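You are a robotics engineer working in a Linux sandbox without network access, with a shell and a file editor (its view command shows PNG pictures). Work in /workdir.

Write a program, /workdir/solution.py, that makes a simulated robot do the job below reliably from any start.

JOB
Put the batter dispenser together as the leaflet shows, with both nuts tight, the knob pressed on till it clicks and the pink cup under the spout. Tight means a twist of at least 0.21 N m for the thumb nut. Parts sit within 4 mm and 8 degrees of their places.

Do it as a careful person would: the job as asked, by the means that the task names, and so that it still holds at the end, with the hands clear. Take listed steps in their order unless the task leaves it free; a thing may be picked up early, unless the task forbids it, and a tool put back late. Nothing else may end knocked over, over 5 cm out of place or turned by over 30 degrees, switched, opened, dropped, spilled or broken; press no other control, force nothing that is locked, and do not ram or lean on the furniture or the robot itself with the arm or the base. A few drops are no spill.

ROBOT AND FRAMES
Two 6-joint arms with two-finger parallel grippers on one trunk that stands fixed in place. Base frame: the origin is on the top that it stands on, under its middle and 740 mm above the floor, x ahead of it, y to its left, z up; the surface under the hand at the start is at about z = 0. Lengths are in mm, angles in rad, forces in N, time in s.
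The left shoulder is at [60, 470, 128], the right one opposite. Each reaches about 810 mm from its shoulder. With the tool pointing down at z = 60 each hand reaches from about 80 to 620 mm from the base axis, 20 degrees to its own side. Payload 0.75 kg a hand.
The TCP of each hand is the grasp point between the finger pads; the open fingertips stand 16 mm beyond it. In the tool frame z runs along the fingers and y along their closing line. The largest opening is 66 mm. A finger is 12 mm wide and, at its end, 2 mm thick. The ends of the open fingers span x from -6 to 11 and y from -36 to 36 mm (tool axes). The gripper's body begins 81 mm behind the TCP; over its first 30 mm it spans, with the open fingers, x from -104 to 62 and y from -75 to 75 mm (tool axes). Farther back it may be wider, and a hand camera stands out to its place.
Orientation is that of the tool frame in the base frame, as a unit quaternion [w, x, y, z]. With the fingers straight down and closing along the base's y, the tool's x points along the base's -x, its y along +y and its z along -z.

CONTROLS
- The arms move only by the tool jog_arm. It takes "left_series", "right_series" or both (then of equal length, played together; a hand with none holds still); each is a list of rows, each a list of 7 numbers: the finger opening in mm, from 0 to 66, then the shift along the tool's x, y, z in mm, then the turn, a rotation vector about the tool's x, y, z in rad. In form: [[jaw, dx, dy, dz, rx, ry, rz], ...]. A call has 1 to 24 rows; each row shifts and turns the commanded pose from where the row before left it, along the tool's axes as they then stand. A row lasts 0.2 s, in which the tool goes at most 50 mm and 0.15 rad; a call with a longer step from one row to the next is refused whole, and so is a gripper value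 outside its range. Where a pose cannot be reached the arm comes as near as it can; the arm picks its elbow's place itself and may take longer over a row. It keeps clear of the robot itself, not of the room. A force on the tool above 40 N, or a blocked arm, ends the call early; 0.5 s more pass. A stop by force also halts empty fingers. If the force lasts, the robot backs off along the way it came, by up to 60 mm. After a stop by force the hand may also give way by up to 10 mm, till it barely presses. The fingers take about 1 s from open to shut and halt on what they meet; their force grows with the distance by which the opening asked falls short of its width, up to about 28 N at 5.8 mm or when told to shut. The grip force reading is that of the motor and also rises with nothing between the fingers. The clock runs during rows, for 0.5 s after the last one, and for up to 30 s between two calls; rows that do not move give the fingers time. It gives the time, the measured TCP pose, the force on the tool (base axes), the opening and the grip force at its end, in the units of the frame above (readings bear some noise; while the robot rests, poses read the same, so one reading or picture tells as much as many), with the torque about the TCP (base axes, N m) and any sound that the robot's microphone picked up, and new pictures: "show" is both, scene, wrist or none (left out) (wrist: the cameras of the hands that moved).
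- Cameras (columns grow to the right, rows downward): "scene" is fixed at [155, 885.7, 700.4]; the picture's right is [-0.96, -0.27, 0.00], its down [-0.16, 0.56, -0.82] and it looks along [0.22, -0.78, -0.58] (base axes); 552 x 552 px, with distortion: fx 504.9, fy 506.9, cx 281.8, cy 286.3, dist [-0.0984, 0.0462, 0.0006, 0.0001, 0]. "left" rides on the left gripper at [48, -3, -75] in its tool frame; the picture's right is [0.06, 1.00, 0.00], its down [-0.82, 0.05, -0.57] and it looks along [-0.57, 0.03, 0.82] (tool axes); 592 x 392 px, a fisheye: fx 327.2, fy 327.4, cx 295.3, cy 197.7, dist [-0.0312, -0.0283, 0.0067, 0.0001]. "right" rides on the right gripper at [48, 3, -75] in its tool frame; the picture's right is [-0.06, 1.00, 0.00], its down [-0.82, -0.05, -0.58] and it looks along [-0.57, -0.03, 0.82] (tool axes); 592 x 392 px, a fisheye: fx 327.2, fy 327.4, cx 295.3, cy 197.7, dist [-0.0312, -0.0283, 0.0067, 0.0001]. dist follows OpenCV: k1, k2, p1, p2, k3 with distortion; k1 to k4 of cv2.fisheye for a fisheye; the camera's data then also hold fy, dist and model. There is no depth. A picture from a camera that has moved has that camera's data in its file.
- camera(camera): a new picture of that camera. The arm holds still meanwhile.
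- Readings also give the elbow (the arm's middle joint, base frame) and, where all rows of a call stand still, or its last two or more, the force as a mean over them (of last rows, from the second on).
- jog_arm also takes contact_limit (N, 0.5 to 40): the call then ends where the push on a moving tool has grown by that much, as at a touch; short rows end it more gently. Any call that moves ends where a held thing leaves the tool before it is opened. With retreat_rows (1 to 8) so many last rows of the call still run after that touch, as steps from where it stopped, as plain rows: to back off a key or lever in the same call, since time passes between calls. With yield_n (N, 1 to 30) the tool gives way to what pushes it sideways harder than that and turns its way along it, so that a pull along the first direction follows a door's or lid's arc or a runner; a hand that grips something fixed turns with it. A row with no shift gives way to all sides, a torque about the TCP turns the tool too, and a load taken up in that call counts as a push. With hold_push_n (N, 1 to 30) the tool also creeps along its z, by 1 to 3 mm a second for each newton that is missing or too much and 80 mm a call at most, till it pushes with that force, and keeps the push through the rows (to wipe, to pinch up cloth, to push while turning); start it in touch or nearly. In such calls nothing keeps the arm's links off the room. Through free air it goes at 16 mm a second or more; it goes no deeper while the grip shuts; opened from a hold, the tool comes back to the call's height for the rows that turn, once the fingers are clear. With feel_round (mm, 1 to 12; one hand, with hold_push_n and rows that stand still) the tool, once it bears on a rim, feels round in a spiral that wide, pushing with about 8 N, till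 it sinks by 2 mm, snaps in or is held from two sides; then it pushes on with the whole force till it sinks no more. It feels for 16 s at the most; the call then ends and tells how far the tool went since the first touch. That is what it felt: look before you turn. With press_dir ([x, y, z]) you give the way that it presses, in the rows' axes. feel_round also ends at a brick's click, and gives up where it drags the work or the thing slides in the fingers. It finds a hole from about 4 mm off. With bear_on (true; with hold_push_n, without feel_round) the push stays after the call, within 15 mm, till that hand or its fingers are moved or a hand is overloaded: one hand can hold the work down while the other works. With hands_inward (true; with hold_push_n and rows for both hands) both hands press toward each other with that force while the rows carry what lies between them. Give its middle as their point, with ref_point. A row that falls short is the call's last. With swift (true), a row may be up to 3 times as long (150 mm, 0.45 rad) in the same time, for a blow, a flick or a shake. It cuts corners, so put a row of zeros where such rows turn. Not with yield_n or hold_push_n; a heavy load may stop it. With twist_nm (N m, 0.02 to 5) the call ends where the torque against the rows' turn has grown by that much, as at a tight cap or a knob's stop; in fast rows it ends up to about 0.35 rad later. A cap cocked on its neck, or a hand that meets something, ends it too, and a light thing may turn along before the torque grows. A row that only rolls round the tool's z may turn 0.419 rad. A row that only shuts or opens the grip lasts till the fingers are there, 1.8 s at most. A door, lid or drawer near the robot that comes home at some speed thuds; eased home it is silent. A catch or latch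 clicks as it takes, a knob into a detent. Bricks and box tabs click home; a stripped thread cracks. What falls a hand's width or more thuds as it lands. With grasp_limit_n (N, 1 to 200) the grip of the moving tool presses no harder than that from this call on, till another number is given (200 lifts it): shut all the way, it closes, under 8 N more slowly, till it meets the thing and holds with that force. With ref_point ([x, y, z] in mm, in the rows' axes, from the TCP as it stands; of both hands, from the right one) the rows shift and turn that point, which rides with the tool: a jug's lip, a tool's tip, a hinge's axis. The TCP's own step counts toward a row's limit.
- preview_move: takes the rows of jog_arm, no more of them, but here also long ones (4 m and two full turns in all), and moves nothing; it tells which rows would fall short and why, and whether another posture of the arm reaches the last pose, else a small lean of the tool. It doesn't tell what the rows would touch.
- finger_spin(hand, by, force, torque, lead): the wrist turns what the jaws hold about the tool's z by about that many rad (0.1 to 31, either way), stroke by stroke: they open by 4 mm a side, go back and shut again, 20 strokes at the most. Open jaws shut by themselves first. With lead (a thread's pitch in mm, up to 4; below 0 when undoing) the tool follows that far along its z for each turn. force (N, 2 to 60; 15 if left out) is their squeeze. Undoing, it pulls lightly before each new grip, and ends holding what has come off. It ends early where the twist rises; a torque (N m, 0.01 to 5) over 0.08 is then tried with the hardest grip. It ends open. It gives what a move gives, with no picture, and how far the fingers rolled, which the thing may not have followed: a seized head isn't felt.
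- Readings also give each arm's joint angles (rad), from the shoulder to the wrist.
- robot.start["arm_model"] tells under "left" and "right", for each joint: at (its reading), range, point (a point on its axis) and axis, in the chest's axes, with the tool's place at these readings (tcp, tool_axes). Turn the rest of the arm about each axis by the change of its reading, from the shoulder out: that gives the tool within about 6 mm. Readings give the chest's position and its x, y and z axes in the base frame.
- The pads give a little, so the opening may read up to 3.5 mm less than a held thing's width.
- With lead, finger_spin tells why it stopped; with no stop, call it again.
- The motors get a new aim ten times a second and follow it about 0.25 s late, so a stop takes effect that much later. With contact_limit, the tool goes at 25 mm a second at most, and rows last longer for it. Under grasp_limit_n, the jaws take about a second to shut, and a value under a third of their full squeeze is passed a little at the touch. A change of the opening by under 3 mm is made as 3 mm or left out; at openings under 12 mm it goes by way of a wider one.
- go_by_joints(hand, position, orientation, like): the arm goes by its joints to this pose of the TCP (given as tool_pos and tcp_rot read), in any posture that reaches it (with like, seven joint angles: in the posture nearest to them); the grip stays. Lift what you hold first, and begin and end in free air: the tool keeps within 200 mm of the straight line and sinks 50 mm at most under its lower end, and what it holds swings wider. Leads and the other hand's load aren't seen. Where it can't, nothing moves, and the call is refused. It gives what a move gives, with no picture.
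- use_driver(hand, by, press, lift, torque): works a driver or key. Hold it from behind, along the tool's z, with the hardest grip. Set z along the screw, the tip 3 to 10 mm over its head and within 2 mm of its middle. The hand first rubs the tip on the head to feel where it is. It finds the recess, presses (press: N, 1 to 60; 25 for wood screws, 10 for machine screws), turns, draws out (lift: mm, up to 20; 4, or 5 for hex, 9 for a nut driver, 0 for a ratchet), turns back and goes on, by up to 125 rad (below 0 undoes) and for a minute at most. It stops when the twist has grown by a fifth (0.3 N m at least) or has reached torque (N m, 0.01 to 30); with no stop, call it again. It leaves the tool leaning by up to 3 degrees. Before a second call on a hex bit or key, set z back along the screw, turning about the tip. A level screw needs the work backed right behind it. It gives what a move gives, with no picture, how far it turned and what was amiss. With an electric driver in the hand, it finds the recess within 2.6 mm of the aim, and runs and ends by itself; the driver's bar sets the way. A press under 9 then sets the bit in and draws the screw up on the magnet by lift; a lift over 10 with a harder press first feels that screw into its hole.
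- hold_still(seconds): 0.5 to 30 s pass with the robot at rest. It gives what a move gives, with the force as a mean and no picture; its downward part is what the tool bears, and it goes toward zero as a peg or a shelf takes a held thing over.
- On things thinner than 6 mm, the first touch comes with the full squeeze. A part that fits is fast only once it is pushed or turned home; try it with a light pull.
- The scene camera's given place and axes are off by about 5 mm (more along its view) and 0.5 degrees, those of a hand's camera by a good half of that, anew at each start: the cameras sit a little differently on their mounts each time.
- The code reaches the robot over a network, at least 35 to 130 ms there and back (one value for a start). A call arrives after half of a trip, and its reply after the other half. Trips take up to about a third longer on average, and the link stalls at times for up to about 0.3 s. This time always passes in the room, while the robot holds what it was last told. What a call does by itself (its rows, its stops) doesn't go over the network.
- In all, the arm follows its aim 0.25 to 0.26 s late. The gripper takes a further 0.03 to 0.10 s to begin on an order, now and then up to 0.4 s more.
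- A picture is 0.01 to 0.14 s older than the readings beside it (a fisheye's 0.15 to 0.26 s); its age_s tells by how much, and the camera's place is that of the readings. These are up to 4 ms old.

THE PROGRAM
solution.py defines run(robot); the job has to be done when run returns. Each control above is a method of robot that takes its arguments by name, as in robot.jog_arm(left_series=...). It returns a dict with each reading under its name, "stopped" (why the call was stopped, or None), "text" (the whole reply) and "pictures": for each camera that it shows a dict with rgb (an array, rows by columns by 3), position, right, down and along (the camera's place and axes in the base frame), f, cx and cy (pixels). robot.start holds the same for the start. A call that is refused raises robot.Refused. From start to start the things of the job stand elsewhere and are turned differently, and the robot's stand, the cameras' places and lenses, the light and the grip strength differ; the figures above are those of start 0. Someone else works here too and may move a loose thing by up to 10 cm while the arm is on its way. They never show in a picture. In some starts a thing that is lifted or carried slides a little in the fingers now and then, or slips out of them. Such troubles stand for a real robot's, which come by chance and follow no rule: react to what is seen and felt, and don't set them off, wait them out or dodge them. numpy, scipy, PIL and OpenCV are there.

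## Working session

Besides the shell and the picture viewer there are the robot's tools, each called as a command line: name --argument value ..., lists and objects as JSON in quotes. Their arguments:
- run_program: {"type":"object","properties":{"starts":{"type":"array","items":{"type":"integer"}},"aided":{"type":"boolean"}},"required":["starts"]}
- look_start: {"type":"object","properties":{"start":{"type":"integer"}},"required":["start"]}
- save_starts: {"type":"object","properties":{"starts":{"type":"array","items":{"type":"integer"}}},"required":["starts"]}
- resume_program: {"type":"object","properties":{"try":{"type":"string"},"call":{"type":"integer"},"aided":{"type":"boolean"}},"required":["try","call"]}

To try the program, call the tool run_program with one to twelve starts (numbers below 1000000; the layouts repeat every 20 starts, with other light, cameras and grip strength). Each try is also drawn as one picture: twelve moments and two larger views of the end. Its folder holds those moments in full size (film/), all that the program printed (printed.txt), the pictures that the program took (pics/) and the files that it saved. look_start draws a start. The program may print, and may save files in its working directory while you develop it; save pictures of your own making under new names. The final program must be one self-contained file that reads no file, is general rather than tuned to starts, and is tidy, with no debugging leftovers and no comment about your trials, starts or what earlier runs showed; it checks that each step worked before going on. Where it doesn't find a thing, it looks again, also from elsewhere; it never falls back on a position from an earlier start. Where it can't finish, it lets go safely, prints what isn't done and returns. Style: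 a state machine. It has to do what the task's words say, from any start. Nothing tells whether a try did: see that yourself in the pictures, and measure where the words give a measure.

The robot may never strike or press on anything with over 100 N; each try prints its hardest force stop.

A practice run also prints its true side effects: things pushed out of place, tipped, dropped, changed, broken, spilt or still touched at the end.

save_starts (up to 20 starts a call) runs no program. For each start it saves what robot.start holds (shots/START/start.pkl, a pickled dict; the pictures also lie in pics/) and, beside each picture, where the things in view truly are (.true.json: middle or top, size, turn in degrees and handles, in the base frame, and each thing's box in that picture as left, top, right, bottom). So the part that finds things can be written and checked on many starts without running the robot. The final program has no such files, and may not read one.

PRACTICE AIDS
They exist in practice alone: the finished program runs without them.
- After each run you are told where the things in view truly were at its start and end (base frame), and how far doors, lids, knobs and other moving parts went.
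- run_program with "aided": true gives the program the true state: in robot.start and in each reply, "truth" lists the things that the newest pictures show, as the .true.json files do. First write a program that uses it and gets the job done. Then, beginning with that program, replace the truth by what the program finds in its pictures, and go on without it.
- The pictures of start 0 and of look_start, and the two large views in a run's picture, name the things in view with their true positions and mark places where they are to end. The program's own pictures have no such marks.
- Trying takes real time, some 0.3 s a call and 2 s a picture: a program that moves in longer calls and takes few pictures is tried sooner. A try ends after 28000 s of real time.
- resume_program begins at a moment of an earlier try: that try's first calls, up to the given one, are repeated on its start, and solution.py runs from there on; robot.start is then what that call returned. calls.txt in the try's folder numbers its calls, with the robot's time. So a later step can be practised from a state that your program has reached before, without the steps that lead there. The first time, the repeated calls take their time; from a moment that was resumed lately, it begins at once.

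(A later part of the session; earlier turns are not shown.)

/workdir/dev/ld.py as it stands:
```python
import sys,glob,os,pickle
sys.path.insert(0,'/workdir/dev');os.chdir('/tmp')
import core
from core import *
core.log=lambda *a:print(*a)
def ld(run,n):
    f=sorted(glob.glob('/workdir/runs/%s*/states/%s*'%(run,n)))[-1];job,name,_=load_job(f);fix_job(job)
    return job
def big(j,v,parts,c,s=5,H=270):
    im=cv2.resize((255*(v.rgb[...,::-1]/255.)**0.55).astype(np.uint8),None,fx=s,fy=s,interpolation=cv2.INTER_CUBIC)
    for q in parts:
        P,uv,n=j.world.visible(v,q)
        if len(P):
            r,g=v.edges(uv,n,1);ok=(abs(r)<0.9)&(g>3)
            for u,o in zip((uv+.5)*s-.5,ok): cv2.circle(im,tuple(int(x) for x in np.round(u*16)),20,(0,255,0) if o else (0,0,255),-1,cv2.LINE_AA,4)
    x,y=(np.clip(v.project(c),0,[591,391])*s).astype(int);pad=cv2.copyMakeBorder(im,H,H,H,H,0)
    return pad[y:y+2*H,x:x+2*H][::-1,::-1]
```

```bash
cd /workdir; ls runs | grep 031; cat dev/lg.sh; for s in 41 48 49 53; do echo == $s; grep -n -m40 -E "stand|site|TROUBLE|carried|stopped" runs/031_start$s/log.txt | head -24 | cut -c1-230; done
```

```text
031_start40
031_start41
031_start42
031_start44
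031_start47
031_start48
031_start49
031_start53
#!/bin/bash
# lg.sh RUN_START from to [grep -v pattern]
awk -v a=$2 -v b=$3 '$1+0>=a && $1+0<=b' /workdir/runs/$1*/log.txt | sed 's/  */ /g' | cut -d' ' -f2,4- | grep -vE "${4:-XXXX}" | cut -c1-190
== 41
2:  28   89       stand bonus 0.09 support 0.86 2859 [522.3 -97.1 103.7] tilt 4
3:  28   92       stand bonus 0.09 support 0.86 2858 [521.8 -97.6 103.7] tilt 4
4:  28   94       stand bonus 0.09 support 0.85 2858 [522.4 -97.5 103.7] tilt 4
5:  28   96       stand bonus 0.08 support 0.86 2858 [522.1 -97.4 103.6] tilt 4
6:  28   98       stand bonus 0.08 support 0.86 2858 [522.5 -97.2 103.6] tilt 4
56:  28  170 STATE ready_stand the cup in the ring
57:  32  183       stand bonus 0.00 support 0.82 1092 [521.5 -96.2 102.3] tilt 3
58:  32  183 stand [515.7 -96.1   7. ] [-0.   3.5 -2.5] deg reach 159
59:  32  184 site [348. -36.  12.] [  0.    0.  -62.5] deg ['spring']
60:  32  184 STATE clear_site the cup in the ring
78:  61  216 STATE ready_stand the cup in the ring
79:  65  221       stand bonus 0.00 support 0.82 1092 [522.  -96.7 102.8] tilt 4
80:  65  221 stand [516.1 -96.6   7.5] [-0.   3.5 -2.5] deg reach 158
81:  65  221 site [348. -36.  12.] [  0.    0.  -62.5] deg []
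82:  69  227    follow stand 5 0.88 522 [88.]
83:  73  229    follow stand 5 0.87 540 [87.]
84:  78  234    follow stand 5 0.85 260 [85.]
85:  83  237    follow stand 5 0.84 309 [84.]
86:  88  244   <jog_arm> stopped in row 17 (right hand): the arm was blocked; the commanded pose is now the measured one stops so far: 1 | stopped in row 17 (right hand): the arm was blocked; the commanded pose is now the measured
88:  89  247 TROUBLE a move was stopped: stopped in row 17 (right hand): the arm was blocked; the commanded pose is now the measured one
109: 117  280    follow stand 5 0.83 2656 [ 84.  78. 100.  83.  93.  86.  86.  80.  81.  78.  67.  80. 100.  91.  86.  83.  99.  88.  84.  93.]
111: 117  280 STATE ready_stand the cup in the ring
114: 121  285       stand bonus 0.00 support 0.83 1095 [513.8 -96.3 102.9] tilt 3
115: 121  285 stand [508.  -96.    7.6] [ 0.   3.5 -6.2] deg reach 149
== 48
2:  28   58       stand bonus 0.10 support 0.78 3345 [500.9   7.9 103.5] tilt 3
3:  28   61       stand bonus 0.10 support 0.78 3346 [500.4   7.4 103.5] tilt 3
4:  28   63       stand bonus 0.10 support 0.78 3346 [500.8   7.1 103.5] tilt 3
5:  28   65       stand bonus 0.10 support 0.78 3346 [501.    6.7 103.5] tilt 3
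6:  28   67       stand bonus 0.09 support 0.78 3346 [501.1   8.1 103.5] tilt 3
58:  28  171 STATE ready_stand the cup in the ring
59:  32  183       stand bonus 0.00 support 0.82 1084 [500.3   9.  103.5] tilt 3
60:  32  183 stand [494.8   8.1   8.2] [-0.4  3.4  5.7] deg reach 193
61:  32  184 site [300. -24.  12.] [ 0.   0.  75.7] deg ['cup']
62:  32  184 STATE clear_site the cup in the ring
83:  64  221 STATE ready_stand the cup in the ring
84:  68  226       stand bonus 0.00 support 0.83 1084 [500.8   8.9 104.6] tilt 3
85:  68  226 stand [495.4   8.2   9.2] [-0.2  3.2  5.7] deg reach 194
86:  68  227 site [300. -24.  12.] [ 0.   0.  75.7] deg []
87:  72  232    follow stand 5 0.93 231 [93.]
88:  75  234    follow stand 5 0.88 248 [88.]
89:  87  243    follow stand 5 0.86 486 [86.]
90:  93  247    follow stand 5 0.81 524 [81.]
91: 101  255   <jog_arm> stopped in row 19 (left hand): the force on the tool passed its limit at 40 N (the readings are from after the stop); the commanded pose is now the measured one stops so far: 1, the hardest at 40 N | stopp
93: 102  258 TROUBLE a move was stopped: stopped in row 19 (left hand): the force on the tool passed its limit at 40 N (the readings are from after the stop); the commanded pose is now the measured one
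115: 131  292    follow stand 5 0.81 2450 [85. 83. 24. 82. 86. 82. 72. 96. 79. 87. 91. 90. 94. 89. 87. 78. 89. 89. 85. 83.]
117: 131  292 STATE ready_stand the cup in the ring
120: 135  297       stand bonus 0.00 support 0.80 1100 [492.9   7.6 103.9] tilt 3
121: 135  298 stand [487.4   6.5   8.6] [-0.4  3.4  8.5] deg reach 185
== 49
2:  28   57       stand bonus 0.13 support 0.82 3351 [ 266.5 -101.7  103.3] tilt 4
3:  28   60       stand bonus 0.13 support 0.82 3350 [ 267.  -101.7  103.2] tilt 4
4:  28   62       stand bonus 0.12 support 0.82 3350 [ 267.2 -101.1  103.1] tilt 4
5:  28   64       stand bonus 0.10 support 0.78 3351 [ 267.8 -100.9  103.1] tilt 3
6:  28   67       stand bonus 0.06 support 0.39 3463 [273.2 -96.2  99.3] tilt 0
56:  28  157 STATE ready_stand the cup in the ring
57:  32  170       stand bonus 0.00 support 0.81 1070 [ 266.6 -101.3  102.8] tilt 4
58:  32  170 stand [ 272.8 -101.     7.5] [-0.  -3.7  6.2] deg reach 9
59:  32  170 site [276. -60.  12.] [  0.    0.  -83.8] deg []
60:  37  177    follow stand 5 0.92 731 [92.]
61:  41  179    follow stand 5 0.85 790 [85.]
62:  47  185    follow stand 5 0.87 513 [87.]
63:  51  187    follow stand 5 0.87 561 [87.]
64:  63  201   <jog_arm> stopped in row 24 (left hand): the arm was blocked; the commanded pose is now the measured one stops so far: 1 | stopped in row 24 (left hand): the arm was blocked; the commanded pose is now the measured o
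66:  64  202 TROUBLE a move was stopped: stopped in row 24 (left hand): the arm was blocked; the commanded pose is now the measured one
87:  92  236    follow stand 5 0.34 3149 [32. 35. 35.  0. 44. 29. 28. 39. 37. 38. 65. 84. 90. 87. 82. 91. 99. 86. 53. 92.]
88:  92  237    follow stand 24 0.37 3156 [40. 40. 42.  0. 47. 36. 26. 70. 25. 36. 66. 83. 91. 87. 83. 92. 99. 86. 53. 92.]
89:  92  246       stand bonus 0.13 support 0.82 3147 [272.1 -98.7 103.1] tilt 4
90:  92  247       stand bonus 0.13 support 0.82 3148 [272.1 -98.7 103. ] tilt 4
91:  92  247       stand bonus 0.13 support 0.82 3147 [272.1 -98.6 103. ] tilt 4
92:  92  248       stand bonus 0.12 support 0.82 3148 [272.1 -98.7 103. ] tilt 4
93:  92  248       stand bonus 0.12 support 0.82 3147 [272.2 -98.6 102.9] tilt 4
95:  92  249 STATE ready_stand the cup in the ring
98:  96  257       stand bonus 0.00 support 0.82 1075 [272.1 -98.9 103.1] tilt 4
== 53
2:  28   62       stand bonus 0.10 support 0.79 3423 [ 466.8 -126.4  103.5] tilt 3
3:  28   64       stand bonus 0.10 support 0.79 3424 [ 466.4 -126.8  103.5] tilt 3
4:  28   66       stand bonus 0.09 support 0.79 3424 [ 466.5 -126.4  103.5] tilt 3
5:  28   68       stand bonus 0.09 support 0.79 3424 [ 466.6 -126.8  103.4] tilt 3
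6:  28   71       stand bonus 0.09 support 0.79 3425 [ 466.7 -126.8  103.4] tilt 3
56:  28  166 STATE ready_stand the cup in the ring
57:  32  177       stand bonus 0.00 support 0.69 1103 [ 465.7 -126.4  102.5] tilt 3
58:  32  182       stand bonus 0.00 support 0.69 1103 [ 465.4 -126.3  102.5] tilt 3
59:  32  182       stand bonus 0.00 support 0.65 1100 [ 466.1 -125.9  102. ] tilt 3
60:  32  182       stand bonus 0.00 support 0.55 1098 [ 464.1 -127.4  102.5] tilt 3
61:  32  182       stand bonus 0.00 support 0.41 1098 [ 464.4 -121.5  103.9] tilt 5
62:  32  182       stand bonus 0.00 support 0.21 1115 [ 460.2 -127.   109.5] tilt 0
63:  32  183       stand bonus 0.00 support 0.68 1102 [ 465.8 -126.3  102.4] tilt 3
64:  32  183 stand [ 460.  -126.8    7.3] [-0.1  3.2  4.1] deg reach 120
65:  32  184 site [324. -48.  12.] [  0.    0.  -45.9] deg ['cup']
66:  32  184 STATE clear_site the cup in the ring
82:  64  221 STATE ready_stand the cup in the ring
83:  68  225       stand bonus 0.00 support 0.79 1079 [ 465.5 -125.6  102.7] tilt 3
84:  68  225 stand [ 459.9 -126.4    7.5] [-0.4  3.4  4.3] deg reach 119
85:  68  226 site [336. -48.  12.] [  0.    0.  -45.7] deg []
86:  72  232    follow stand 5 0.79 531 [79.]
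87:  77  235    follow stand 5 0.84 564 [84.]
88:  89  244    follow stand 5 0.82 294 [82.]
89:  93  246    follow stand 5 0.77 323 [77.]
```

```bash
cd /workdir; cat dev/debug.py; cat dev/trc.py; for s in 41 48 49 53; do echo == $s; grep -E "stand \[|site|TROUBLE|carried|<jog_arm> stopped" runs/031_start$s/log.txt | head -34 | cut -c1-170; done
```

```text
import os,pickle,time
np.set_printoptions(precision=1,suppress=True,linewidth=200)
_T0=time.time();_N=[0]
def log(*a):
    with open('log.txt','a') as f: print('%4d %4.0f'%(_N[0],time.time()-_T0),*a,file=f)
def describe(p): return '%s %s deg'%(p[:3,3],turn_of(p[:3,:3])/DEG)
_K=[0]
def debug_views(w,views,parts):
    ims=[]
    for v in views:
        p=parts[0];at=p.pose_at(v.joints);c=place(at,p.middle);s=float(np.clip(norm(v.eye-c)/327*400/(2.3*p.reach+25),0.8,3))
        im=cv2.resize((255*(v.rgb[...,::-1]/255.)**0.65).astype(np.uint8),None,fx=s,fy=s,interpolation=cv2.INTER_CUBIC)
        for q in parts:
            P,uv,n=w.world.visible(v,q)
            if len(P):
                r,g=v.edges(uv,n,1);ok=(abs(r)<0.9)&(g>3)
                for u,o in zip((uv+.5)*s-.5,ok): cv2.circle(im,tuple(int(x) for x in np.round(u*16)),14,(0,255,0) if o else (0,0,255),-1,cv2.LINE_AA,4)
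        x,y=np.clip(v.project(c),0,[592,392])*s;pad=cv2.copyMakeBorder(im,200,200,200,200,0);o=pad[int(y):int(y)+400,int(x):int(x)+400]
        o=np.ascontiguousarray(o[::-1,::-1] if v.fisheye else o);cv2.putText(o,'%d %s %s'%(_N[0],p.name,getattr(v.owner,'name','scene')),(4,16),0,0.55,(0,255,255),1);ims.append(o)
    os.makedirs('dbg',exist_ok=True)
    for o in ims[:4]: cv2.imwrite('dbg/%03d_%04d.jpg'%(_K[0],_N[0]),o);_K[0]+=1
class Spy:
    """counts calls, keeps the newest truth, logs odd texts"""
    def __init__(s,robot): s.robot=robot;s.start=robot.start;s.Refused=robot.Refused;s.truth=robot.start.get('truth')
    def __getattr__(s,name):
        if name.startswith('__'): raise AttributeError(name)
        f=getattr(s.robot,name)
        def call(**kw):
            _N[0]+=1;r=s.last=f(**kw)
            if r.get('truth'): s.truth=r['truth']
            extra=[l for l in r['text'].split('\n') if not l.startswith(('time_s','left_','right_','chest','truth')) and l.strip() and 'joints allow' not in l]
            if name!='camera' and (extra or r.get('stopped')): log('  <%s>'%name,r.get('stopped'),' | '.join(extra)[:500])
            return r
        return call
def truth_line(w,*names):
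    T=getattr(w.rig.robot,'truth',None) or []
    for t in T:
        if any(n in t['name'].split()[-1] for n in names): log('   TRUTH',t['name'],t.get('centre'),t.get('yaw'),t.get('tilt'),t.get('foot_top_z'))

_pic=Rig.picture
def _picture(s,hand):
    s.robot.last=None;v=_pic(s,hand)
    os.makedirs('views',exist_ok=True);r=s.robot.last;p=dict(r['pictures'][hand.name]);p['rgb']=cv2.imencode('.png',np.asarray(p['rgb']))[1]
    pickle.dump(dict(picture=p,hand=hand.name,joints={h.name:q for h,q in v.joints.items()},openings={h.name:q for h,q in v.openings.items()},truth=r.get('truth')),open('views/%04d.pkl'%_N[0],'wb'))
    return v
Rig.picture=_picture
def load_views(rig,folder,first=0,last=1e9):
    import glob
    out=[];H={h.name:h for h in rig.hands}
    for f in sorted(glob.glob(folder+'/views/*.pkl')):
        if first<=int(f[-8:-4])<=last:
            d=pickle.load(open(f,'rb'));d['picture']['rgb']=cv2.imdecode(d['picture']['rgb'],1)
            out.append(View(d['picture'],H[d['hand']],{H[k]:q for k,q in d['joints'].items()},{H[k]:q for k,q in d['openings'].items()}));out[-1].truth=d['truth'];out[-1].n=int(f[-8:-4])
    return out
def dev_run(robot,stop_at=None,patch=None):
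    """runs the state machine, saving the job before each state; /workdir/dev/resume.txt names a saved one"""
    spy=Spy(robot);f='/workdir/dev/resume.txt'
    if robot.start['time_s']>1:
        job,name,_N[0]=load_job(open(f).read().strip());job.rig.robot=spy;state=getattr(job,name)
        for p in job.stock+[job.board]:
            q=Part(p.name);p.grip,p.solids,p.skin=q.grip,q.solids,q.skin
        fix_job(job)
    else: job=Job(spy);state=job.survey
    os.makedirs('states',exist_ok=True)
    while state:
        job.rig.robot=None;pickle.dump((job,state.__name__,_N[0]),open('states/%04d_%s.pkl'%(_N[0],state.__name__),'wb'));job.rig.robot=spy
        log('STATE',state.__name__,job.step and job.step.label)
        if stop_at and stop_at(job,state.__name__): break
        state=job.advance(state) if hasattr(job,'advance') else state()
    return job
_move=Rig.move
TRACE=[False]
def _mv(s,paths,stride=35.0,free=True):
    b={h:(h.joints,h.command,h.slack()) for h in paths}
    _move(s,paths,stride,free)
    for h,p in paths.items():
        if TRACE[0] and travel(p[-1],b[h][0])<25:
            log('       want',(p[-1]-b[h][0])*1e3,'cmd',(h.command-b[h][1])*1e3,'got',(h.joints-b[h][0])*1e3,'slack',b[h][2]*1e3,'play',h.friction(h.joints)[1][:3]*1e3)
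Rig.move=_mv
def dev_load(robot): return dev_run(robot,lambda j,s:True)

class _U(pickle.Unpickler):
    def find_class(s,m,n):
        if n=='Step': return _OldStep
        return super().find_class(m,n)
class _OldStep(tuple):
    def __new__(c,*a): return tuple.__new__(c,a)
def load_job(f): return _U(open(f,'rb')).load()
def fix_job(job):
    new=lambda s:[t for t in STEPS if t.name==s[1] and np.sign(t.seat[0])==np.sign(s[5][0])][0]
    job.mounted={new(s):p for s,p in job.mounted.items()}
    if job.step: job.step=new(job.step)
    job.rig.clicks=getattr(job.rig,'clicks',0)
    for k,v in dict(counts=collections.Counter(),stand_ready=True,clicks_before=0,idle_twists={h:[0.05] for h in job.rig.hands}).items():
        if not hasattr(job,k): setattr(job,k,v)
_play=Rig.play
def _pl(s,tracks,stride=35.0,rest=1,**o):
    b={h:(h.joints,h.command,h.drift.copy()) for h in tracks}
    try: _play(s,tracks,stride,rest,**o)
    finally:
        r=s.robot.last
        with open('trace.pkl','ab') as f:
            for h in tracks: pickle.dump(dict(n=_N[0],hand=h.name,q0=b[h][0],c0=b[h][1],drift=b[h][2],q=h.joints,c=h.command,stride=stride,rest=rest,f=r[h.name+'_wrist_force'],t=r[h.name+'_ft_torque'],
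                load=next((p.name for p in s.world.parts if p.holder is h),None),text=r['text'] if _N[0]%40==0 else None,keys=list(r) if _N[0]%40==0 else None),f)
Rig.play=_pl
import pickle,glob,sys
exec(open('/workdir/dev/ld.py').read())
H={'left':Hand('left',1),'right':Hand('right',-1)}
def traces(pat):
    out=[]
    for f in sorted(glob.glob('/workdir/runs/%s*/trace.pkl'%pat)):
        with open(f,'rb') as s:
            while True:
                try: d=pickle.load(s)
                except EOFError: break
                h=H[d['hand']];d['run']=f.split('/')[-2];J=h.jacobian(d['q'],False);p=h.tool(d['q'],False)[:3,3]
                F=np.array(d['f']);T=np.array(d['t'])
                d['tau']=J[:3].T@F/1000+J[3:].T@(T+np.cross(p,F)/1000)
                d['sag'],d['play']=h.friction(d['q']);d['g']=d['sag']/(SAG+1e-9)
                out.append(d)
    return out
== 41
  32  183 stand [515.7 -96.1   7. ] [-0.   3.5 -2.5] deg reach 159
  32  184 site [348. -36.  12.] [  0.    0.  -62.5] deg ['spring']
  32  184 STATE clear_site the cup in the ring
  65  221 stand [516.1 -96.6   7.5] [-0.   3.5 -2.5] deg reach 158
  65  221 site [348. -36.  12.] [  0.    0.  -62.5] deg []
  88  244   <jog_arm> stopped in row 17 (right hand): the arm was blocked; the commanded pose is now the measured one stops so far: 1 | stopped in row 17 (right hand): th
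  89  247 TROUBLE a move was stopped: stopped in row 17 (right hand): the arm was blocked; the commanded pose is now the measured one
 121  285 stand [508.  -96.    7.6] [ 0.   3.5 -6.2] deg reach 149
 121  285 site [348. -48.  12.] [  0.    0.  -56.2] deg []
 158  314   <jog_arm> stopped in row 19 (right hand): the arm was blocked; the commanded pose is now the measured one stops so far: 2 | stopped in row 19 (right hand): th
 159  316 TROUBLE a move was stopped: stopped in row 19 (right hand): the arm was blocked; the commanded pose is now the measured one
 195  353 stand [491.  -92.4   7.8] [  0.2   3.5 -12.3] deg reach 130
 195  354 site [348. -36.  12.] [  0.    0.  -62.3] deg []
 224  380   <jog_arm> stopped in row 21 (right hand): the arm was blocked; the commanded pose is now the measured one stops so far: 3 | stopped in row 21 (right hand): th
 225  381 TROUBLE a move was stopped: stopped in row 21 (right hand): the arm was blocked; the commanded pose is now the measured one
 261  434 stand [464.4 -82.4   8.2] [  4.9  -0.8 158.5] deg reach 102
 261  435 site [348. -36.  12.] [  0.    0.  118.6] deg []
 297  464    carried [('[297.7  43.4 170.4] [113.4 111.1 -28.1] deg', array([-1.2, -3.6, 13.2]), 15.6), ('[ 391.4 -122.7  160.4] [  2.1 154.9  -0.5] deg', array([-9. , -5
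 306  471 stand [345.3 -40.6  12. ] [  0.    0.  120.1] deg reach -14
 350  516    TRUTH dispenser stand [346.0, -42.0, 103.0] -60.0 0 [12.0, 193.0]
 394  560    TRUTH dispenser stand [347.0, -42.0, 103.0] -60.0 0 [12.0, 193.0]
 453  625   <jog_arm> stopped in row 6 (left hand): it sank and bears again, or is held from two sides; the commanded pose is now the measured one the left tool went sinc
 463  643    nut [0.  0.1 6.3] [0. 0. 0.] deg hand [-1.6  0.4  4.7] [1.2 1.  0. ] deg stand [345.1 -41.4  12.2]
 479  658    nut [0.1 0.2 5.2] [-0.  0.  0.] deg hand [ 0.6 -0.4 -2.2] [ 0.3  0.3 -0. ] deg stand [345.  -41.2  12.2]
 489  669    nut [0.  0.1 4.1] [-0.  0.  0.] deg hand [ 0.8 -0.4 -0.7] [0.3 0.2 0. ] deg stand [344.9 -41.2  12.2]
 498  678    nut [0.  0.1 3.1] [-0. -0.  0.] deg hand [ 0.3 -0.7 -1.3] [0.4 0.2 0. ] deg stand [345.  -41.3  12.2]
 507  688    nut [-0.   0.1  2. ] [-0.  0.  0.] deg hand [ 1.3 -0.9 -3.2] [0.5 0.5 0. ] deg stand [345.  -41.3  12.2]
 518  700    nut [0.  0.1 1. ] [-0.  0.  0.] deg hand [ 0.7 -1.4 -4. ] [0.7 0.5 0. ] deg stand [345.  -41.4  12.2]
 534  719    nut [ 0.   0.1 -0. ] [-0.  0.  0.] deg hand [ 1.  -1.3 -2.8] [ 0.9  0.5 -0. ] deg stand [345.1 -41.4  12.2]
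 552  739    TRUTH dispenser stand [347.0, -42.0, 103.0] -60.0 0 [12.0, 193.0]
 607  795    nut [-0.1 -0.   6.4] [ 0. -0.  0.] deg hand [ 0.3 -0.4 11.3] [-1.1  1.4  0. ] deg stand [345.1 -41.6  12.2]
 616  806    nut [0.1 0.  5.2] [0. 0. 0.] deg hand [-0.2  0.1 -1.1] [-0.1  0.2 -0. ] deg stand [345.1 -41.8  12.2]
 624  816    nut [-0.  -0.   4.1] [ 0. -0.  0.] deg hand [ 0.   0.5 -2.5] [-0.2  0.2  0. ] deg stand [345.2 -41.9  12.2]
 636  828    nut [-0.   0.   3.1] [ 0. -0.  0.] deg hand [-0.2 -0.7 -1.2] [-0.2 -0.  -0. ] deg stand [345.4 -42.2  12.2]
== 48
  32  183 stand [494.8   8.1   8.2] [-0.4  3.4  5.7] deg reach 193
  32  184 site [300. -24.  12.] [ 0.   0.  75.7] deg ['cup']
  32  184 STATE clear_site the cup in the ring
  68  226 stand [495.4   8.2   9.2] [-0.2  3.2  5.7] deg reach 194
  68  227 site [300. -24.  12.] [ 0.   0.  75.7] deg []
 101  255   <jog_arm> stopped in row 19 (left hand): the force on the tool passed its limit at 40 N (the readings are from after the stop); the commanded pose is now the 
 102  258 TROUBLE a move was stopped: stopped in row 19 (left hand): the force on the tool passed its limit at 40 N (the readings are from after the stop); the commanded 
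 135  298 stand [487.4   6.5   8.6] [-0.4  3.4  8.5] deg reach 185
 135  300 site [312. -24.  12.] [ 0.   0.  68.5] deg []
 167  327   <jog_arm> stopped in row 22 (left hand): the arm was blocked; the commanded pose is now the measured one stops so far: 2, the hardest at 40 N | stopped in row
 168  328 TROUBLE a move was stopped: stopped in row 22 (left hand): the arm was blocked; the commanded pose is now the measured one
 202  387 stand [451.5   1.5   9.1] [-0.5  3.3 17.1] deg reach 150
 202  388 site [276. -48.  12.] [ 0.   0.  87.1] deg []
 242  415   <jog_arm> stopped in row 19 (left hand): the force on the tool passed its limit at 40 N (the readings are from after the stop); the commanded pose is now the 
 243  417 TROUBLE a move was stopped: stopped in row 19 (left hand): the force on the tool passed its limit at 40 N (the readings are from after the stop); the commanded 
 279  482 stand [425.7  -9.7   8.3] [-0.9  3.3 22.2] deg reach 131
 279  483 site [276. -48.  12.] [ 0.   0.  82.2] deg []
 309  513    carried [('[283.3  49.1 157.5] [-26.9 142.    7.7] deg', array([-7. , -5.6, 14.7]), 15.6), ('[ 260.  -140.7  163. ] [-68.  140.8  15.8] deg', array([-9.1, -8
 318  523 stand [273.7 -43.9  12. ] [-0.  -0.  82.8] deg reach -27
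 359  567    TRUTH dispenser stand [269.0, -44.0, 103.0] -97.0 0 [12.0, 193.0]
 408  616 TROUBLE the yoke has slipped
 437  652    TRUTH dispenser stand [269.0, -44.0, 103.0] -97.0 0 [12.0, 193.0]
 488  705 TROUBLE the nut is not seen on its stud
 537  766    nut [-0.2  0.3  6.6] [-0. -0.  0.] deg hand [-0.9  2.8  1.1] [-0.3  0.2  0. ] deg stand [304.3 -40.3  12. ]
 549  780    nut [-0.   0.3  5.5] [-0. -0.  0.] deg hand [ 0.4  0.2 -2.7] [ 0.1  1.2 -0. ] deg stand [304.2 -40.3  12. ]
 559  792    nut [-0.   0.2  4.4] [-0.  0. -0.] deg hand [-0.5 -0.4 -2.4] [0.2 0.1 0. ] deg stand [303.9 -40.2  12. ]
 574  805    nut [-0.1  0.2  3.4] [-0. -0. -0.] deg hand [-0.9 -0.4 -4.3] [-0.2 -0.3  0. ] deg stand [303.8 -39.9  12. ]
 584  816    nut [-0.1  0.1  2.4] [-0.  0. -0.] deg hand [-0.2 -1.  -3.9] [-0.2 -0.5 -0. ] deg stand [303.4 -39.5  12. ]
 599  830    nut [-0.   0.   1.5] [-0. -0. -0.] deg hand [-0.  -0.6 -1. ] [ 0.  -0.1  0. ] deg stand [303.2 -39.   12. ]
 611  845    nut [-0.   0.   0.5] [-0.  0. -0.] deg hand [-0.  -1.   2.2] [-0.  -0.4  0. ] deg stand [303.1 -39.1  12. ]
 629  864    nut [-0.1  0.1 -0.3] [-0. -0. -0.] deg hand [ 0.3 -0.3  0.9] [-0.3 -0.7  0. ] deg stand [302.7 -38.1  12. ]
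 649  886    TRUTH dispenser stand [298.0, -37.0, 103.0] -111.0 0 [12.0, 193.0]
 726  971    nut [-0.4 -0.   6.5] [ 0. -0.  0.] deg hand [ 8.5 12.   6.3] [-2.1 -3.   0. ] deg stand [303.8 -38.7  12. ]
 736  985 TROUBLE the fingers missed the nut
== 49
  32  170 stand [ 272.8 -101.     7.5] [-0.  -3.7  6.2] deg reach 9
  32  170 site [276. -60.  12.] [  0.    0.  -83.8] deg []
  63  201   <jog_arm> stopped in row 24 (left hand): the arm was blocked; the commanded pose is now the measured one stops so far: 1 | stopped in row 24 (left hand): the 
  64  202 TROUBLE a move was stopped: stopped in row 24 (left hand): the arm was blocked; the commanded pose is now the measured one
  96  258 stand [278.3 -99.8   7.7] [ -5.7   0.4 172.6] deg reach 9
  96  258 site [264. -48.  12.] [ 0.   0.  92.7] deg []
 124  291    carried [('[252.7  48.3 165.1] [169.1  24.3 -39.7] deg', array([ 0.6,  1. , 15.5]), 15.4), ('[ 263.4 -141.8  165.1] [ 36.5 151.5  -6.8] deg', array([-9.8,  1
 133  303 stand [258.5 -47.1  12. ] [-0.  -0.  93.4] deg reach -42
 137  309 TROUBLE the cup is not in sight
 203  376    TRUTH dispenser stand [256.0, -48.0, 103.0] 93.0 0 [12.0, 193.0]
 254  424    TRUTH dispenser stand [256.0, -48.0, 103.0] 93.0 0 [12.0, 193.0]
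 318  500   <jog_arm> stopped in row 6 (left hand): it sank and bears again, or is held from two sides; the commanded pose is now the measured one the left tool went sinc
 328  516    nut [0.1 0.  6.3] [-0.  0.  0.] deg hand [-1.5  0.3  4.7] [ 0.6  2.1 -0. ] deg stand [257.5 -46.6  12.2]
 338  527    nut [ 0.1 -0.1  5.1] [-0.  0.  0.] deg hand [-0.4  0.2 -2. ] [-0.1  0.3  0. ] deg stand [257.2 -46.8  12.2]
 348  541    nut [ 0.1 -0.1  3.9] [-0.  0.  0.] deg hand [ 0.8 -0.2 -2.2] [-0.1  0.4 -0. ] deg stand [257.3 -46.6  12.2]
 357  552    nut [ 0.1 -0.   2.8] [-0.  0.  0.] deg hand [ 0.3  0.4 -2.5] [-0.2  0.2  0. ] deg stand [257.3 -46.6  12.2]
 371  568    nut [ 0.1 -0.1  1.6] [-0.  0. -0.] deg hand [ 0.6  1.1 -3.1] [-0.2  0.3 -0. ] deg stand [257.8 -46.7  12.2]
 384  585    nut [ 0.1 -0.1  0.5] [-0.  0. -0.] deg hand [ 0.2 -0.2 -3.3] [-0.3  0.4  0. ] deg stand [257.9 -46.7  12.2]
 400  608    nut [-0.   0.  -0.2] [-0.  0. -0.] deg hand [ 1.6 -0.3 -3.6] [-0.3  0.7  0. ] deg stand [257.8 -46.3  12.2]
 423  634    TRUTH dispenser stand [257.0, -47.0, 103.0] 93.0 0 [12.0, 193.0]
 505  715    nut [-0.1  0.3  6.4] [ 0. -0.  0.] deg hand [ 4.2 -0.9 12.5] [0.  1.9 0. ] deg stand [259.  -46.1  12.2]
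 521  727    nut [-0.1  0.2  5.3] [0. 0. 0.] deg hand [-0.1 -0.2 -2.3] [ 0.3 -0.1  0. ] deg stand [259.  -46.1  12.2]
 531  738    nut [-0.1  0.2  4.1] [ 0. -0.  0.] deg hand [-0.2  0.5 -1.5] [ 0.2 -0.3 -0. ] deg stand [258.7 -46.3  12.2]
 547  753    nut [-0.   0.1  3. ] [-0.  0.  0.] deg hand [ 0.7  0.5 -2. ] [ 0.2 -0.3  0. ] deg stand [258.7 -46.2  12.2]
 561  767    nut [-0.1  0.1  1.9] [-0. -0. -0.] deg hand [ 0.2 -1.  -1.6] [ 0.4 -0.4  0. ] deg stand [258.7 -46.3  12.2]
 573  782    nut [0.1 0.1 0.7] [-0. -0.  0.] deg hand [ 0.4 -0.1 -1.8] [ 0.4 -0.4  0. ] deg stand [258.5 -46.4  12.2]
 589  801    nut [-0.1  0.1 -0.2] [-0. -0.  0.] deg hand [-1.1 -0.9 -1. ] [ 0.3 -0.6 -0. ] deg stand [258.6 -46.4  12.2]
 604  820    TRUTH dispenser stand [257.0, -47.0, 103.0] 93.0 0 [12.0, 193.0]
 651  868    TRUTH dispenser stand [257.0, -47.0, 103.0] 93.0 0 [12.0, 193.0]
 689  908 TROUBLE the rod does not go on
 724  951    TRUTH dispenser stand [257.0, -47.0, 103.0] 93.0 0 [12.0, 193.0]
 771  996    TRUTH dispenser stand [257.0, -47.0, 103.0] 93.0 0 [12.0, 193.0]
 819 1057    TRUTH dispenser stand [257.0, -47.0, 103.0] 93.0 0 [12.0, 193.0]
 863 1119    TRUTH dispenser stand [257.0, -47.0, 103.0] 93.0 0 [12.0, 193.0]
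== 53
  32  183 stand [ 460.  -126.8    7.3] [-0.1  3.2  4.1] deg reach 120
  32  184 site [324. -48.  12.] [  0.    0.  -45.9] deg ['cup']
  32  184 STATE clear_site the cup in the ring
  68  225 stand [ 459.9 -126.4    7.5] [-0.4  3.4  4.3] deg reach 119
  68  226 site [336. -48.  12.] [  0.    0.  -45.7] deg []
 106  262   <jog_arm> stopped in row 24 (left hand): the force on the tool passed its limit at 40 N (the readings are from after the stop); the commanded pose is now the 
 107  264 TROUBLE a move was stopped: stopped in row 24 (left hand): the force on the tool passed its limit at 40 N (the readings are from after the stop); the commanded 
 139  345 stand [ 420.1 -112.     7.3] [ 0.   3.2 -4.4] deg reach 86
 139  346 site [336. -48.  12.] [  0.    0.  -44.4] deg []
 174  372   <jog_arm> stopped in row 18 (left hand): the force on the tool passed its limit at 40 N (the readings are from after the stop); the commanded pose is now the 
 175  374 TROUBLE a move was stopped: stopped in row 18 (left hand): the force on the tool passed its limit at 40 N (the readings are from after the stop); the commanded 
 211  413 stand [ 417.3 -108.4    7.3] [-0.1  3.2 -3.7] deg reach 81
 211  414 site [336. -48.  12.] [  0.    0.  -43.7] deg []
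 242  445    carried [('[263.9  18.5 161.8] [ 90.2 118.5 -28.7] deg', array([-4.2,  8.1, 14.6]), 15.5), ('[ 402.6 -117.7  163.5] [-62.5 143.2  13.7] deg', array([-3.2, -5
 251  453 stand [335.1 -51.4  12. ] [  0.   -0.  -42.9] deg reach -3
 298  497    TRUTH dispenser stand [334.0, -52.0, 103.0] -43.0 0 [12.0, 193.0]
 342  540    TRUTH dispenser stand [334.0, -52.0, 103.0] -43.0 0 [12.0, 193.0]
 494  742 TROUBLE there is no way to take the nut
 527  775 TROUBLE there is no way to take the nut
 555  803 TROUBLE there is no way to take the nut
 588  835 TROUBLE there is no way to take the nut
```

```bash
cd /workdir; cat src/30_parts.py src/75_space.py src/40_arm.py; ls runs/031_start41 runs/031_start41/film; ls runs/031*.png runs/*031* -d
```

```text
# ---------------------------------------------------------------------------- parts
# A part's frame has its origin in the middle of its foot and z along its axis.

BOARD_HALF, BOARD_TOP = np.array([160.0, 400.0]), 12.0
PLATE_HALF, PLATE_TOP, POST_SPAN, POST_TOP, STUD_TOP = np.array([115.0, 65.0]), 25.0, 95.0, 160.0, 181.0
YOKE_THICKNESS, FLANGE, FUNNEL_TOP, COLLAR_TOP, ROD_TOP, LID_SKIRT = 8.0, 95.5, 135.0, 102.0, 186.0, 7.5

LEAFLET_LEAN = 28.7 * DEG

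COLOURS = dict(leaflet="pale", stand="pale", yoke="blue", lid="blue", funnel="steel", rod="red", knob="red", cup="pink",
               nut="black", spring="glint")

# The pads take a part at a point that lies depth beyond the TCP, with their tips above low, or by up to
# rise higher. They lean from the part's axis by one of the pitches (degrees) and squeeze with force.
Grip = collections.namedtuple("Grip", "point width depth low rise pitches force")
GRIPS = {
    "stand": Grip((POST_SPAN, 0, 148), 16, 0, 100, 0, (25, 35, 45, 55, 65, 75), 200),
    "cup": Grip((0, 0, 26), 48, 3, 11, 4, (0, 15, 30, 45, 55), 8),
    "yoke": Grip((0, 52.8, 4), 14.4, 10, -2, 5, (0, 15, 30, 40), 200),
    "nut": Grip((0, 0, 11.5), 31, 8, 3.5, 5, (0,), 200),
    "funnel": Grip((0, 44.7, 125), 2, 4, 105, 0, (0, 15, 30, 45, 55), 200),
    "rod": Grip((0, 0, 168), 8, 2, 140, 13, (15, 30, 45, 60, 75, 90), 200),
    "spring": Grip((0, 0, 18), 14.6, 7, 7, 8, (20, 30, 40, 50, 70, 90), 200),
    "lid": Grip((0, 0, 22), 26, 8, 14.5, 0, (15, 25, 35, 45), 200),
    "knob": Grip((0, 0, 17), 30, 6, 7, 8, (0, 15, 25, 35, 45, 55), 200),
}


def tube(bore, radius, height, at):
    return Lathe([(bore, 0), (radius, 0), (radius, height), (bore, height), (bore, 0)], at)


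def board_solids():
    return [Slab(np.r_[BOARD_HALF, BOARD_TOP / 2], BOARD_TOP / 2 * Z, 1), tube(6.7, 16.6, 26.6, (100, -185, BOARD_TOP)),
            tube(9.3, 20, 27.8, (60, -300, BOARD_TOP)), tube(0, 3.7, 8, (-20, -185, BOARD_TOP))]


def leaflet_solids():
    prop = Hull([(x, y, z) for x, z in ((2, 2), (2, 294), (165, 90)) for y in (-208, 208)])
    return [Slab((0.5, 210, 148), (0.5, 0, 148)), prop]


def stand_solids():
    post = [(0, PLATE_TOP), (7.9, PLATE_TOP), (7.9, POST_TOP), (3.85, POST_TOP), (3.85, 179.5), (3, STUD_TOP), (0, STUD_TOP)]
    return [Slab((115, 65, 7.5), 17.5 * Z, 2), tube(21.6, 24.7, 7.5, PLATE_TOP * Z),
            Lathe(post, POST_SPAN * X, soft=(4,)), Lathe(post, -POST_SPAN * X, soft=(4,))]


def cup_solids():
    return [Lathe([(0, 0), (18.4, 0), (23.9, 28.7), (25.25, 29.5), (25, 30.5), (22.7, 30), (17.6, 1.4), (0, 1.4)], soft=(2, 3, 4))]


def yoke_solids():
    return [Lozenge(60, 16, POST_SPAN, 45.6, 4.45, YOKE_THICKNESS)]


def nut_solids():
    return [Lathe([(4.1, 0), (7.9, 0), (7.9, 6.2), (15.5, 6.2), (15.5, 17), (4, 17), (4.1, 0)])]


def funnel_solids():
    return [Lathe([(6, 0), (8.9, 0), (8.9, 31), (45, 79.2), (45, FLANGE), (51, FLANGE), (51, 97.6), (45, 97.6), (45, 133.3), (46.25, 134.6),
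                   (44.75, FUNNEL_TOP), (43.8, 134.7), (44, 79), (6, 31), (6, 0)], soft=(2, 3, 8, 9, 10, 12, 13))]


def rod_solids():
    return [Lathe([(0, 0), (3.9, 0), (3.9, 28.9), (8.55, 34.3), (8.55, 44.7), (3.9, 48.7), (3.9, 98.9), (8.85, 98.9),
                   (8.85, COLLAR_TOP), (3.9, COLLAR_TOP), (3.9, 183.8), (2.7, ROD_TOP), (0, ROD_TOP)], soft=(3, 4))]


def spring_solids():
    return [Lathe([(0, 0), (7.3, 0), (7.3, 28), (0, 28)], opaque=False)]


def lid_solids():
    return [Lathe([(4.85, 0), (40.6, 0), (43, LID_SKIRT), (47, LID_SKIRT), (47, 11.5), (12.9, 11.5), (12.9, 29.6), (4.85, 29.6), (4.85, 0)])]


def knob_solids():
    return [Lathe([(0, 16), (4.3, 16), (4.3, 0), (8.9, 0), (8.9, 12), (15, 12), (15, 21.9), (12, 25), (0, 25), (0, 16)], soft=(1,))]


SOLIDS = dict(board=board_solids, leaflet=leaflet_solids, stand=stand_solids, cup=cup_solids, yoke=yoke_solids, nut=nut_solids,
              funnel=funnel_solids, rod=rod_solids, spring=spring_solids, lid=lid_solids, knob=knob_solids)


# -------------------------------------------------------------- the robot's own shape

FINGERTIP, WIDEST, LINK_RADII = 16.0, 66.0, (50.0, 42.0)
HAND_BODY = [Hull.box((-27, 27), (-77, 77), (-112, -76)), Hull.box((25, 63), (-16, 16), (-100, -68)),
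             Hull.box((-116, -25), (-28, 28), (-162, -95)), Hull.box((-37, 37), (-36, 36), (-235, -112))]
FINGER = [(-3, 0, FINGERTIP), (8, 0, FINGERTIP), (-3, 2.5, FINGERTIP), (8, 2.5, FINGERTIP),
          (-28, 4, -43), (24, 4, -43), (-28, 26, -43), (24, 26, -43), (-28, 4, -80), (28, 4, -80), (-28, 27, -80), (28, 27, -80)]


@functools.lru_cache(None)
def finger_hulls(opening):
    return [Hull([(x, side * (opening / 2 + y), z) for x, y, z in FINGER]) for side in (-1, 1)]


def segment_gap(points, a, b):
    share = np.clip((points - a) @ (b - a) / ((b - a) @ (b - a)), 0, 1)
    return norm(points - a - share[:, None] * (b - a))


def arm_hides(frames, opening, points, eye):
    """Which of the points an arm with these link frames hides from the eye."""
    hidden = np.zeros(len(points), bool)
    for hull in finger_hulls(round(opening)) + HAND_BODY:
        hidden |= hull.hides(local(frames[6], points), local(frames[6], eye), 1.5)
    way, far = unit(points - eye), norm(points - eye)
    for a, b, radius in zip(frames[1:3], frames[2:4], LINK_RADII):
        knots = line(a[:3, 3], b[:3, 3], 30)[0] - eye
        along = way @ knots.T
        hidden |= ((norm(knots) ** 2 - along ** 2 < radius ** 2) & (along > 0) & (along < far[:, None])).any(1)
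    return hidden


def arm_skin(frames, opening):
    """Points on an arm with these link frames."""
    points = [place(frames[6], hull.skin(12)) for hull in finger_hulls(round(opening)) + HAND_BODY]
    for a, b, radius in zip(frames[1:3], frames[2:4], LINK_RADII):
        way = b[:3, 3] - a[:3, 3]
        sleeve = Lathe([(0, -radius), (radius, -20), (radius, norm(way) + 20), (0, norm(way) + radius)])
        points.append(place(pose(a[:3, 3], swing(Z, way)), sleeve.skin(25)))
    return np.vstack(points)


# ------------------------------------------------------------------------- free space

ROOMY, TALLEST, CEILING = 50.0, 215.0, 680.0
FIXTURES = [tube(0, radius, height, (x, y, 0)).skin(20) for x, y, radius, height in
            ((60, 470, 105, 25), (60, -470, 105, 25), (60, 470, 65, 120), (60, -470, 65, 120), (0, 0, 60, 90))]
FIXTURES.append(place(pose(70 * Z, turn(-0.33 * Y)), tube(0, 45, 700, 0 * Z).skin(25)))
BOX_EDGES = HAND_BODY[2].skin(20)


def ground(board, points, edge=0.0):
    """Height to keep above: the board, the bare table, or the clutter and the wall beyond it."""
    if board.frame is None:
        return np.where(abs(points[:, 1]) < 420, TALLEST, 90.0) * (points[:, 0] > 130)
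    x, y, _ = local(board.frame, points).T
    on_board = (abs(x) < BOARD_HALF[0] + edge) & (abs(y) < BOARD_HALF[1] + edge)
    return np.where(x > 380, CEILING, np.where(y < -420, 90.0, BOARD_TOP * on_board))


def discomfort(joints):
    """Grows toward the joints' limits and the postures in which the arm moves badly."""
    ends = np.minimum(joints - JOINT_RANGE[:, 0], JOINT_RANGE[:, 1] - joints)
    near = np.r_[0.35 - ends, 0.75 - joints[2], joints[2] - 2.2, 0.6 - abs(joints[4])].clip(0)
    return 0.3 * abs(joints[3]) + 0.12 * abs(joints[5]) + 8 * near @ near


class Space:
    """What one arm, with its load, has to keep clear of."""

    def __init__(self, hand, board, obstacles, opening, load=None):
        self.hand, self.board, self.fingers = hand, board, finger_hulls(round(opening))
        points = np.vstack(FIXTURES + obstacles)
        self.points = points[points[:, 2] > ground(board, points, -2) + 1.5]
        sparse = self.points[::5]
        self.sparse = sparse[norm(sparse[:, :2] - hand.shoulder()[:2]) > 110]
        self.corners = np.vstack([hull.corners for hull in self.fingers + HAND_BODY])
        self.spare = np.where(self.corners[:, 2] < -60, 5.0, 0.0)
        self.load = None if load is None else cKDTree(load)
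        if load is not None:
            self.corners = np.vstack([self.corners, load[::7]])
            self.spare = np.pad(self.spare, (0, len(load[::7])))
        self.low, self.high = self.corners.min(0) - ROOMY, self.corners.max(0) + ROOMY

    def gap(self, joints):
        """The least clearance in this posture, up to ROOMY."""
        frames = self.hand.links(joints)
        shoulder, elbow, wrist = [frame[:3, 3] for frame in frames[1:4]]
        corners, box = place(frames[6], self.corners), place(frames[6], BOX_EDGES)
        gaps = [ROOMY, (corners[:, 2] - ground(self.board, corners) - self.spare).min(), CEILING - max(corners[:, 2].max(), elbow[2]),
                4 * (norm((wrist - shoulder)[:2]) - 138), 5 * (segment_gap(box, elbow, wrist).min() - 28),
                segment_gap(corners, shoulder, elbow).min() - LINK_RADII[0],
                segment_gap(self.sparse, shoulder, elbow).min() - LINK_RADII[0],
                segment_gap(self.sparse, elbow, wrist).min() - LINK_RADII[1]]
        near = local(frames[6], self.points)
        near = near[((near > self.low) & (near < self.high)).all(1)]
        if len(near) and min(gaps) > 0:
            gaps += [hull.gap(near).min() for hull in self.fingers] + [hull.gap(near).min() - 5 for hull in HAND_BODY]
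            if self.load is not None:
                gaps.append(self.load.query(near, distance_upper_bound=ROOMY)[0].min() - 2)
        return min(gaps)

    def along(self, tools, margin, like=None):
        """Postures through the tool poses that keep the margin, or None."""
        path = []
        for tool in tools:
            options = self.hand.postures(tool, margin=0.08)
            joints = min(options, key=discomfort if like is None else functools.partial(travel, like), default=None)
            if joints is None or joints[2] < 0.35 or abs(joints[4]) < 0.25 or (path and abs(joints - like).max() > 0.6):
                return None
            path, like = path + [joints], joints
        return path if all(self.gap(joints) > margin for joints in path) else None

    def route(self, start, goal):
        return self.search(start, goal, 24, 0.08) or self.search(start, goal, 14, 0.03)

    def search(self, start, goal, margin, widening):
        """Waypoints to the goal; the margin shrinks only toward ends that lie nearer to things."""
        ends = [(joints, self.gap(joints) - 1.5) for joints in (start, goal)]

        def spare(joints):
            return self.gap(joints) - min(margin, *(gap + widening * travel(joints, end) for end, gap in ends))

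        def passable(a, b):
            share, length = 0.0, travel(a, b) + 1e-6
            while share < 1:
                room = spare(a + (b - a) * share)
                if room < 0:
                    return False
                share += max(room, 9) / length
            return True

        if passable(start, goal):
            return [goal]
        dice, nodes = np.random.default_rng(0), [start, goal, self.hand.home]
        for end, rise in itertools.product((start, goal), (40, 90, 160)):
            tool = self.hand.tool(end)
            ways = [self.hand.posture_near(shifted(tool, way * rise), end) for way in (Z, -tool[:3, 2])]
            nodes += [joints for joints in ways + [end - np.eye(6)[1] * rise / 400] if joints is not None]
        verdicts = {}
        for spread in (0.15, 0.3, 0.45):
            nodes += [start + (goal - start) * dice.random() + dice.normal([0, -spread, 0, 0, 0, 0], spread) for _ in range(24)]
            inside = [(joints > JOINT_RANGE[:, 0] + 0.1).all() and (joints < JOINT_RANGE[:, 1] - 0.1).all() for joints in nodes]
            usable = np.array([i < 2 or (inside[i] and spare(joints) >= 0) for i, joints in enumerate(nodes)])
            lengths = (travel(np.array(nodes)[:, None], np.array(nodes)) + 60) * np.outer(usable, usable)
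            for _ in range(150):
                for edge in [edge for edge, good in verdicts.items() if not good]:
                    lengths[edge] = 0
                before, chain = shortest_path(lengths, indices=0, return_predecessors=True)[1], [1]
                while chain[0] > 0:
                    chain.insert(0, before[chain[0]])
                if chain[0] < 0:
                    break
                for edge in zip(chain, chain[1:]):
                    if edge not in verdicts:
                        verdicts[edge] = passable(nodes[edge[0]], nodes[edge[1]])
                    if not verdicts[edge]:
                        break
                else:
                    return [nodes[i] for i in chain[1:]]
        return None


# ----------------------------------------------------------------------------- arms

UPPER_ARM, FOREARM, TOOL = np.array([59.55, 0, 300.0]), 300.0, 200.0
JOINT_RANGE = np.array([[-3.05, 3.05], [-1.81, 1.22], [0.04, 3.10], [-3.05, 3.05], [-1.83, 2.19], [-3.05, 3.05]])


class Arm:
    """Kinematics of one arm, with the corrections learnt for its joints, base and camera."""

    SPREAD = np.r_[[0.012, 0.012, 0.015, 0.03, 0.025, 0.025], [3.0] * 3, [0.008] * 3, [3.0] * 3, [0.006] * 3]
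    UNREST = np.repeat([3e-4, 3e-4, 0.02, 5e-5, 0.07, 1e-4], 3)

    def __init__(self, side):
        self.side = side
        self.nominal_base = self.base = pose((60, 470 * side, 128.1))
        along, right = unit([-0.5748, 0.0351 * side, 0.8175]), unit([0.0604 * side, 0.9982, 0])
        down = unit(np.cross(along, right))
        self.nominal_mount = self.mount = pose((47.9, -2.8 * side, -75.3), np.c_[np.cross(down, along), down, along])
        self.offsets = np.zeros(6)

    def absorb(self, step):
        self.offsets = self.offsets + step[:6]
        self.base, self.mount = nudged(self.base, step[6:12]), nudged(self.mount, step[12:])

    def links(self, joints, true=True):
        """Frames at the six joints and at the TCP, for one posture or a stack of them."""
        joints = np.asarray(joints, float) + (self.offsets if true else 0)
        frame, frames = self.base if true else self.nominal_base, []
        steps = (0 * Z, 0 * Z, UPPER_ARM, FOREARM * Z, 0 * Z, 0 * Z)
        for i, step in enumerate(steps):
            roll = i in (0, 3, 5)
            angle = joints[..., i] * (-self.side if roll else 1)
            a, b = (0, 1) if roll else (2, 0)
            link = np.tile(pose(step), angle.shape + (1, 1))
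            link[..., a, a] = link[..., b, b] = np.cos(angle)
            link[..., b, a], link[..., a, b] = np.sin(angle), -np.sin(angle)
            frame = frame @ link
            frames.append(frame)
        return frames + [frame @ pose(TOOL * Z)]

    def tool(self, joints, true=True):
        return self.links(joints, true)[6]

    def jacobian(self, joints, true=True):
        """Motion of the tool about the origin for each joint."""
        frames = self.links(joints, true)
        axes = [-self.side * frames[i][:3, 2] if i in (0, 3, 5) else frames[i][:3, 1] for i in range(6)]
        return np.array([np.r_[np.cross(frame[:3, 3], axis), axis] for frame, axis in zip(frames, axes)]).T

    def sensitivity(self, joints, camera):
        """Motion of the tool, or of its camera, for each correction."""
        lens = twists(self.tool(joints) @ self.mount) if camera else np.zeros((6, 6))
        return np.hstack([self.jacobian(joints), twists(self.base), lens])

    def postures(self, tool, true=True, margin=0.03):
        """The postures, elbow up, that put the tool there."""
        tool = inverse(self.base if true else self.nominal_base) @ tool
        wrist = tool[:3, 3] - TOOL * tool[:3, 2]
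        upper, crank = norm(UPPER_ARM), np.arctan2(UPPER_ARM[0], UPPER_ARM[2])
        cosine = (wrist @ wrist - upper ** 2 - FOREARM ** 2) / (2 * upper * FOREARM)
        if abs(cosine) > 1:
            return []
        heading, bend = np.arctan2(wrist[1], wrist[0]), np.arccos(cosine)
        stoop = np.arctan2(norm(wrist[:2]), wrist[2]) - np.arctan2(FOREARM * np.sin(bend), upper + FOREARM * cosine)
        rest = (turn(Z * heading) @ turn(Y * (stoop + bend))).T @ tool[:3, :3]
        roll, spin = np.arctan2(rest[1, 2], rest[0, 2]), np.arctan2(rest[2, 1], -rest[2, 0])
        pitch, sense, out = np.arccos(np.clip(rest[2, 2], -1, 1)), -self.side, []
        for flip in (0, 1):
            joints = np.array([sense * heading, stoop - crank, bend + crank, sense * roll + flip * np.pi,
                               pitch * (1 - 2 * flip), sense * spin + flip * np.pi])
            joints = wrap(joints - (self.offsets if true else 0))
            if (joints > JOINT_RANGE[:, 0] + margin).all() and (joints < JOINT_RANGE[:, 1] - margin).all():
                out.append(joints)
        return out

    def posture_near(self, tool, like, true=True, margin=0.03):
        return min(self.postures(tool, true, margin), key=lambda joints: abs(joints - like).sum(), default=None)

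    def read_posture(self, angles, position, rotation, spread):
        """Merges the joint readings with a reading of the tool's pose, good to spread (mm, rad)."""
        tool = self.tool(angles, False)
        slope = self.jacobian(angles, False)
        slope[:3] -= skew(tool[:3, 3]) @ slope[3:]
        weight = 1 / np.repeat(spread, 3)
        miss = np.r_[position - tool[:3, 3], turn_of(rotation @ tool[:3, :3].T)] * weight
        slope = slope * weight[:, None]
        return angles + np.linalg.solve(slope.T @ slope + np.eye(6) / 0.0005 ** 2, slope.T @ miss)


runs/031_start41:
calls.txt
dbg
film
film.png
log.txt
pics
printed.txt
solution.py
states
trace.pkl
views

runs/031_start41/film:
00_0s.png
01_37s.png
02_116s.png
03_170s.png
04_274s.png
05_378s.png
06_587s.png
07_808s.png
08_999s.png
09_1176s.png
10_1453s.png
11_1691s.png
runs/031_start40
runs/031_start41
runs/031_start42
runs/031_start44
runs/031_start47
runs/031_start48
runs/031_start49
runs/031_start53ls: cannot access 'runs/031*.png': No such file or directory
```

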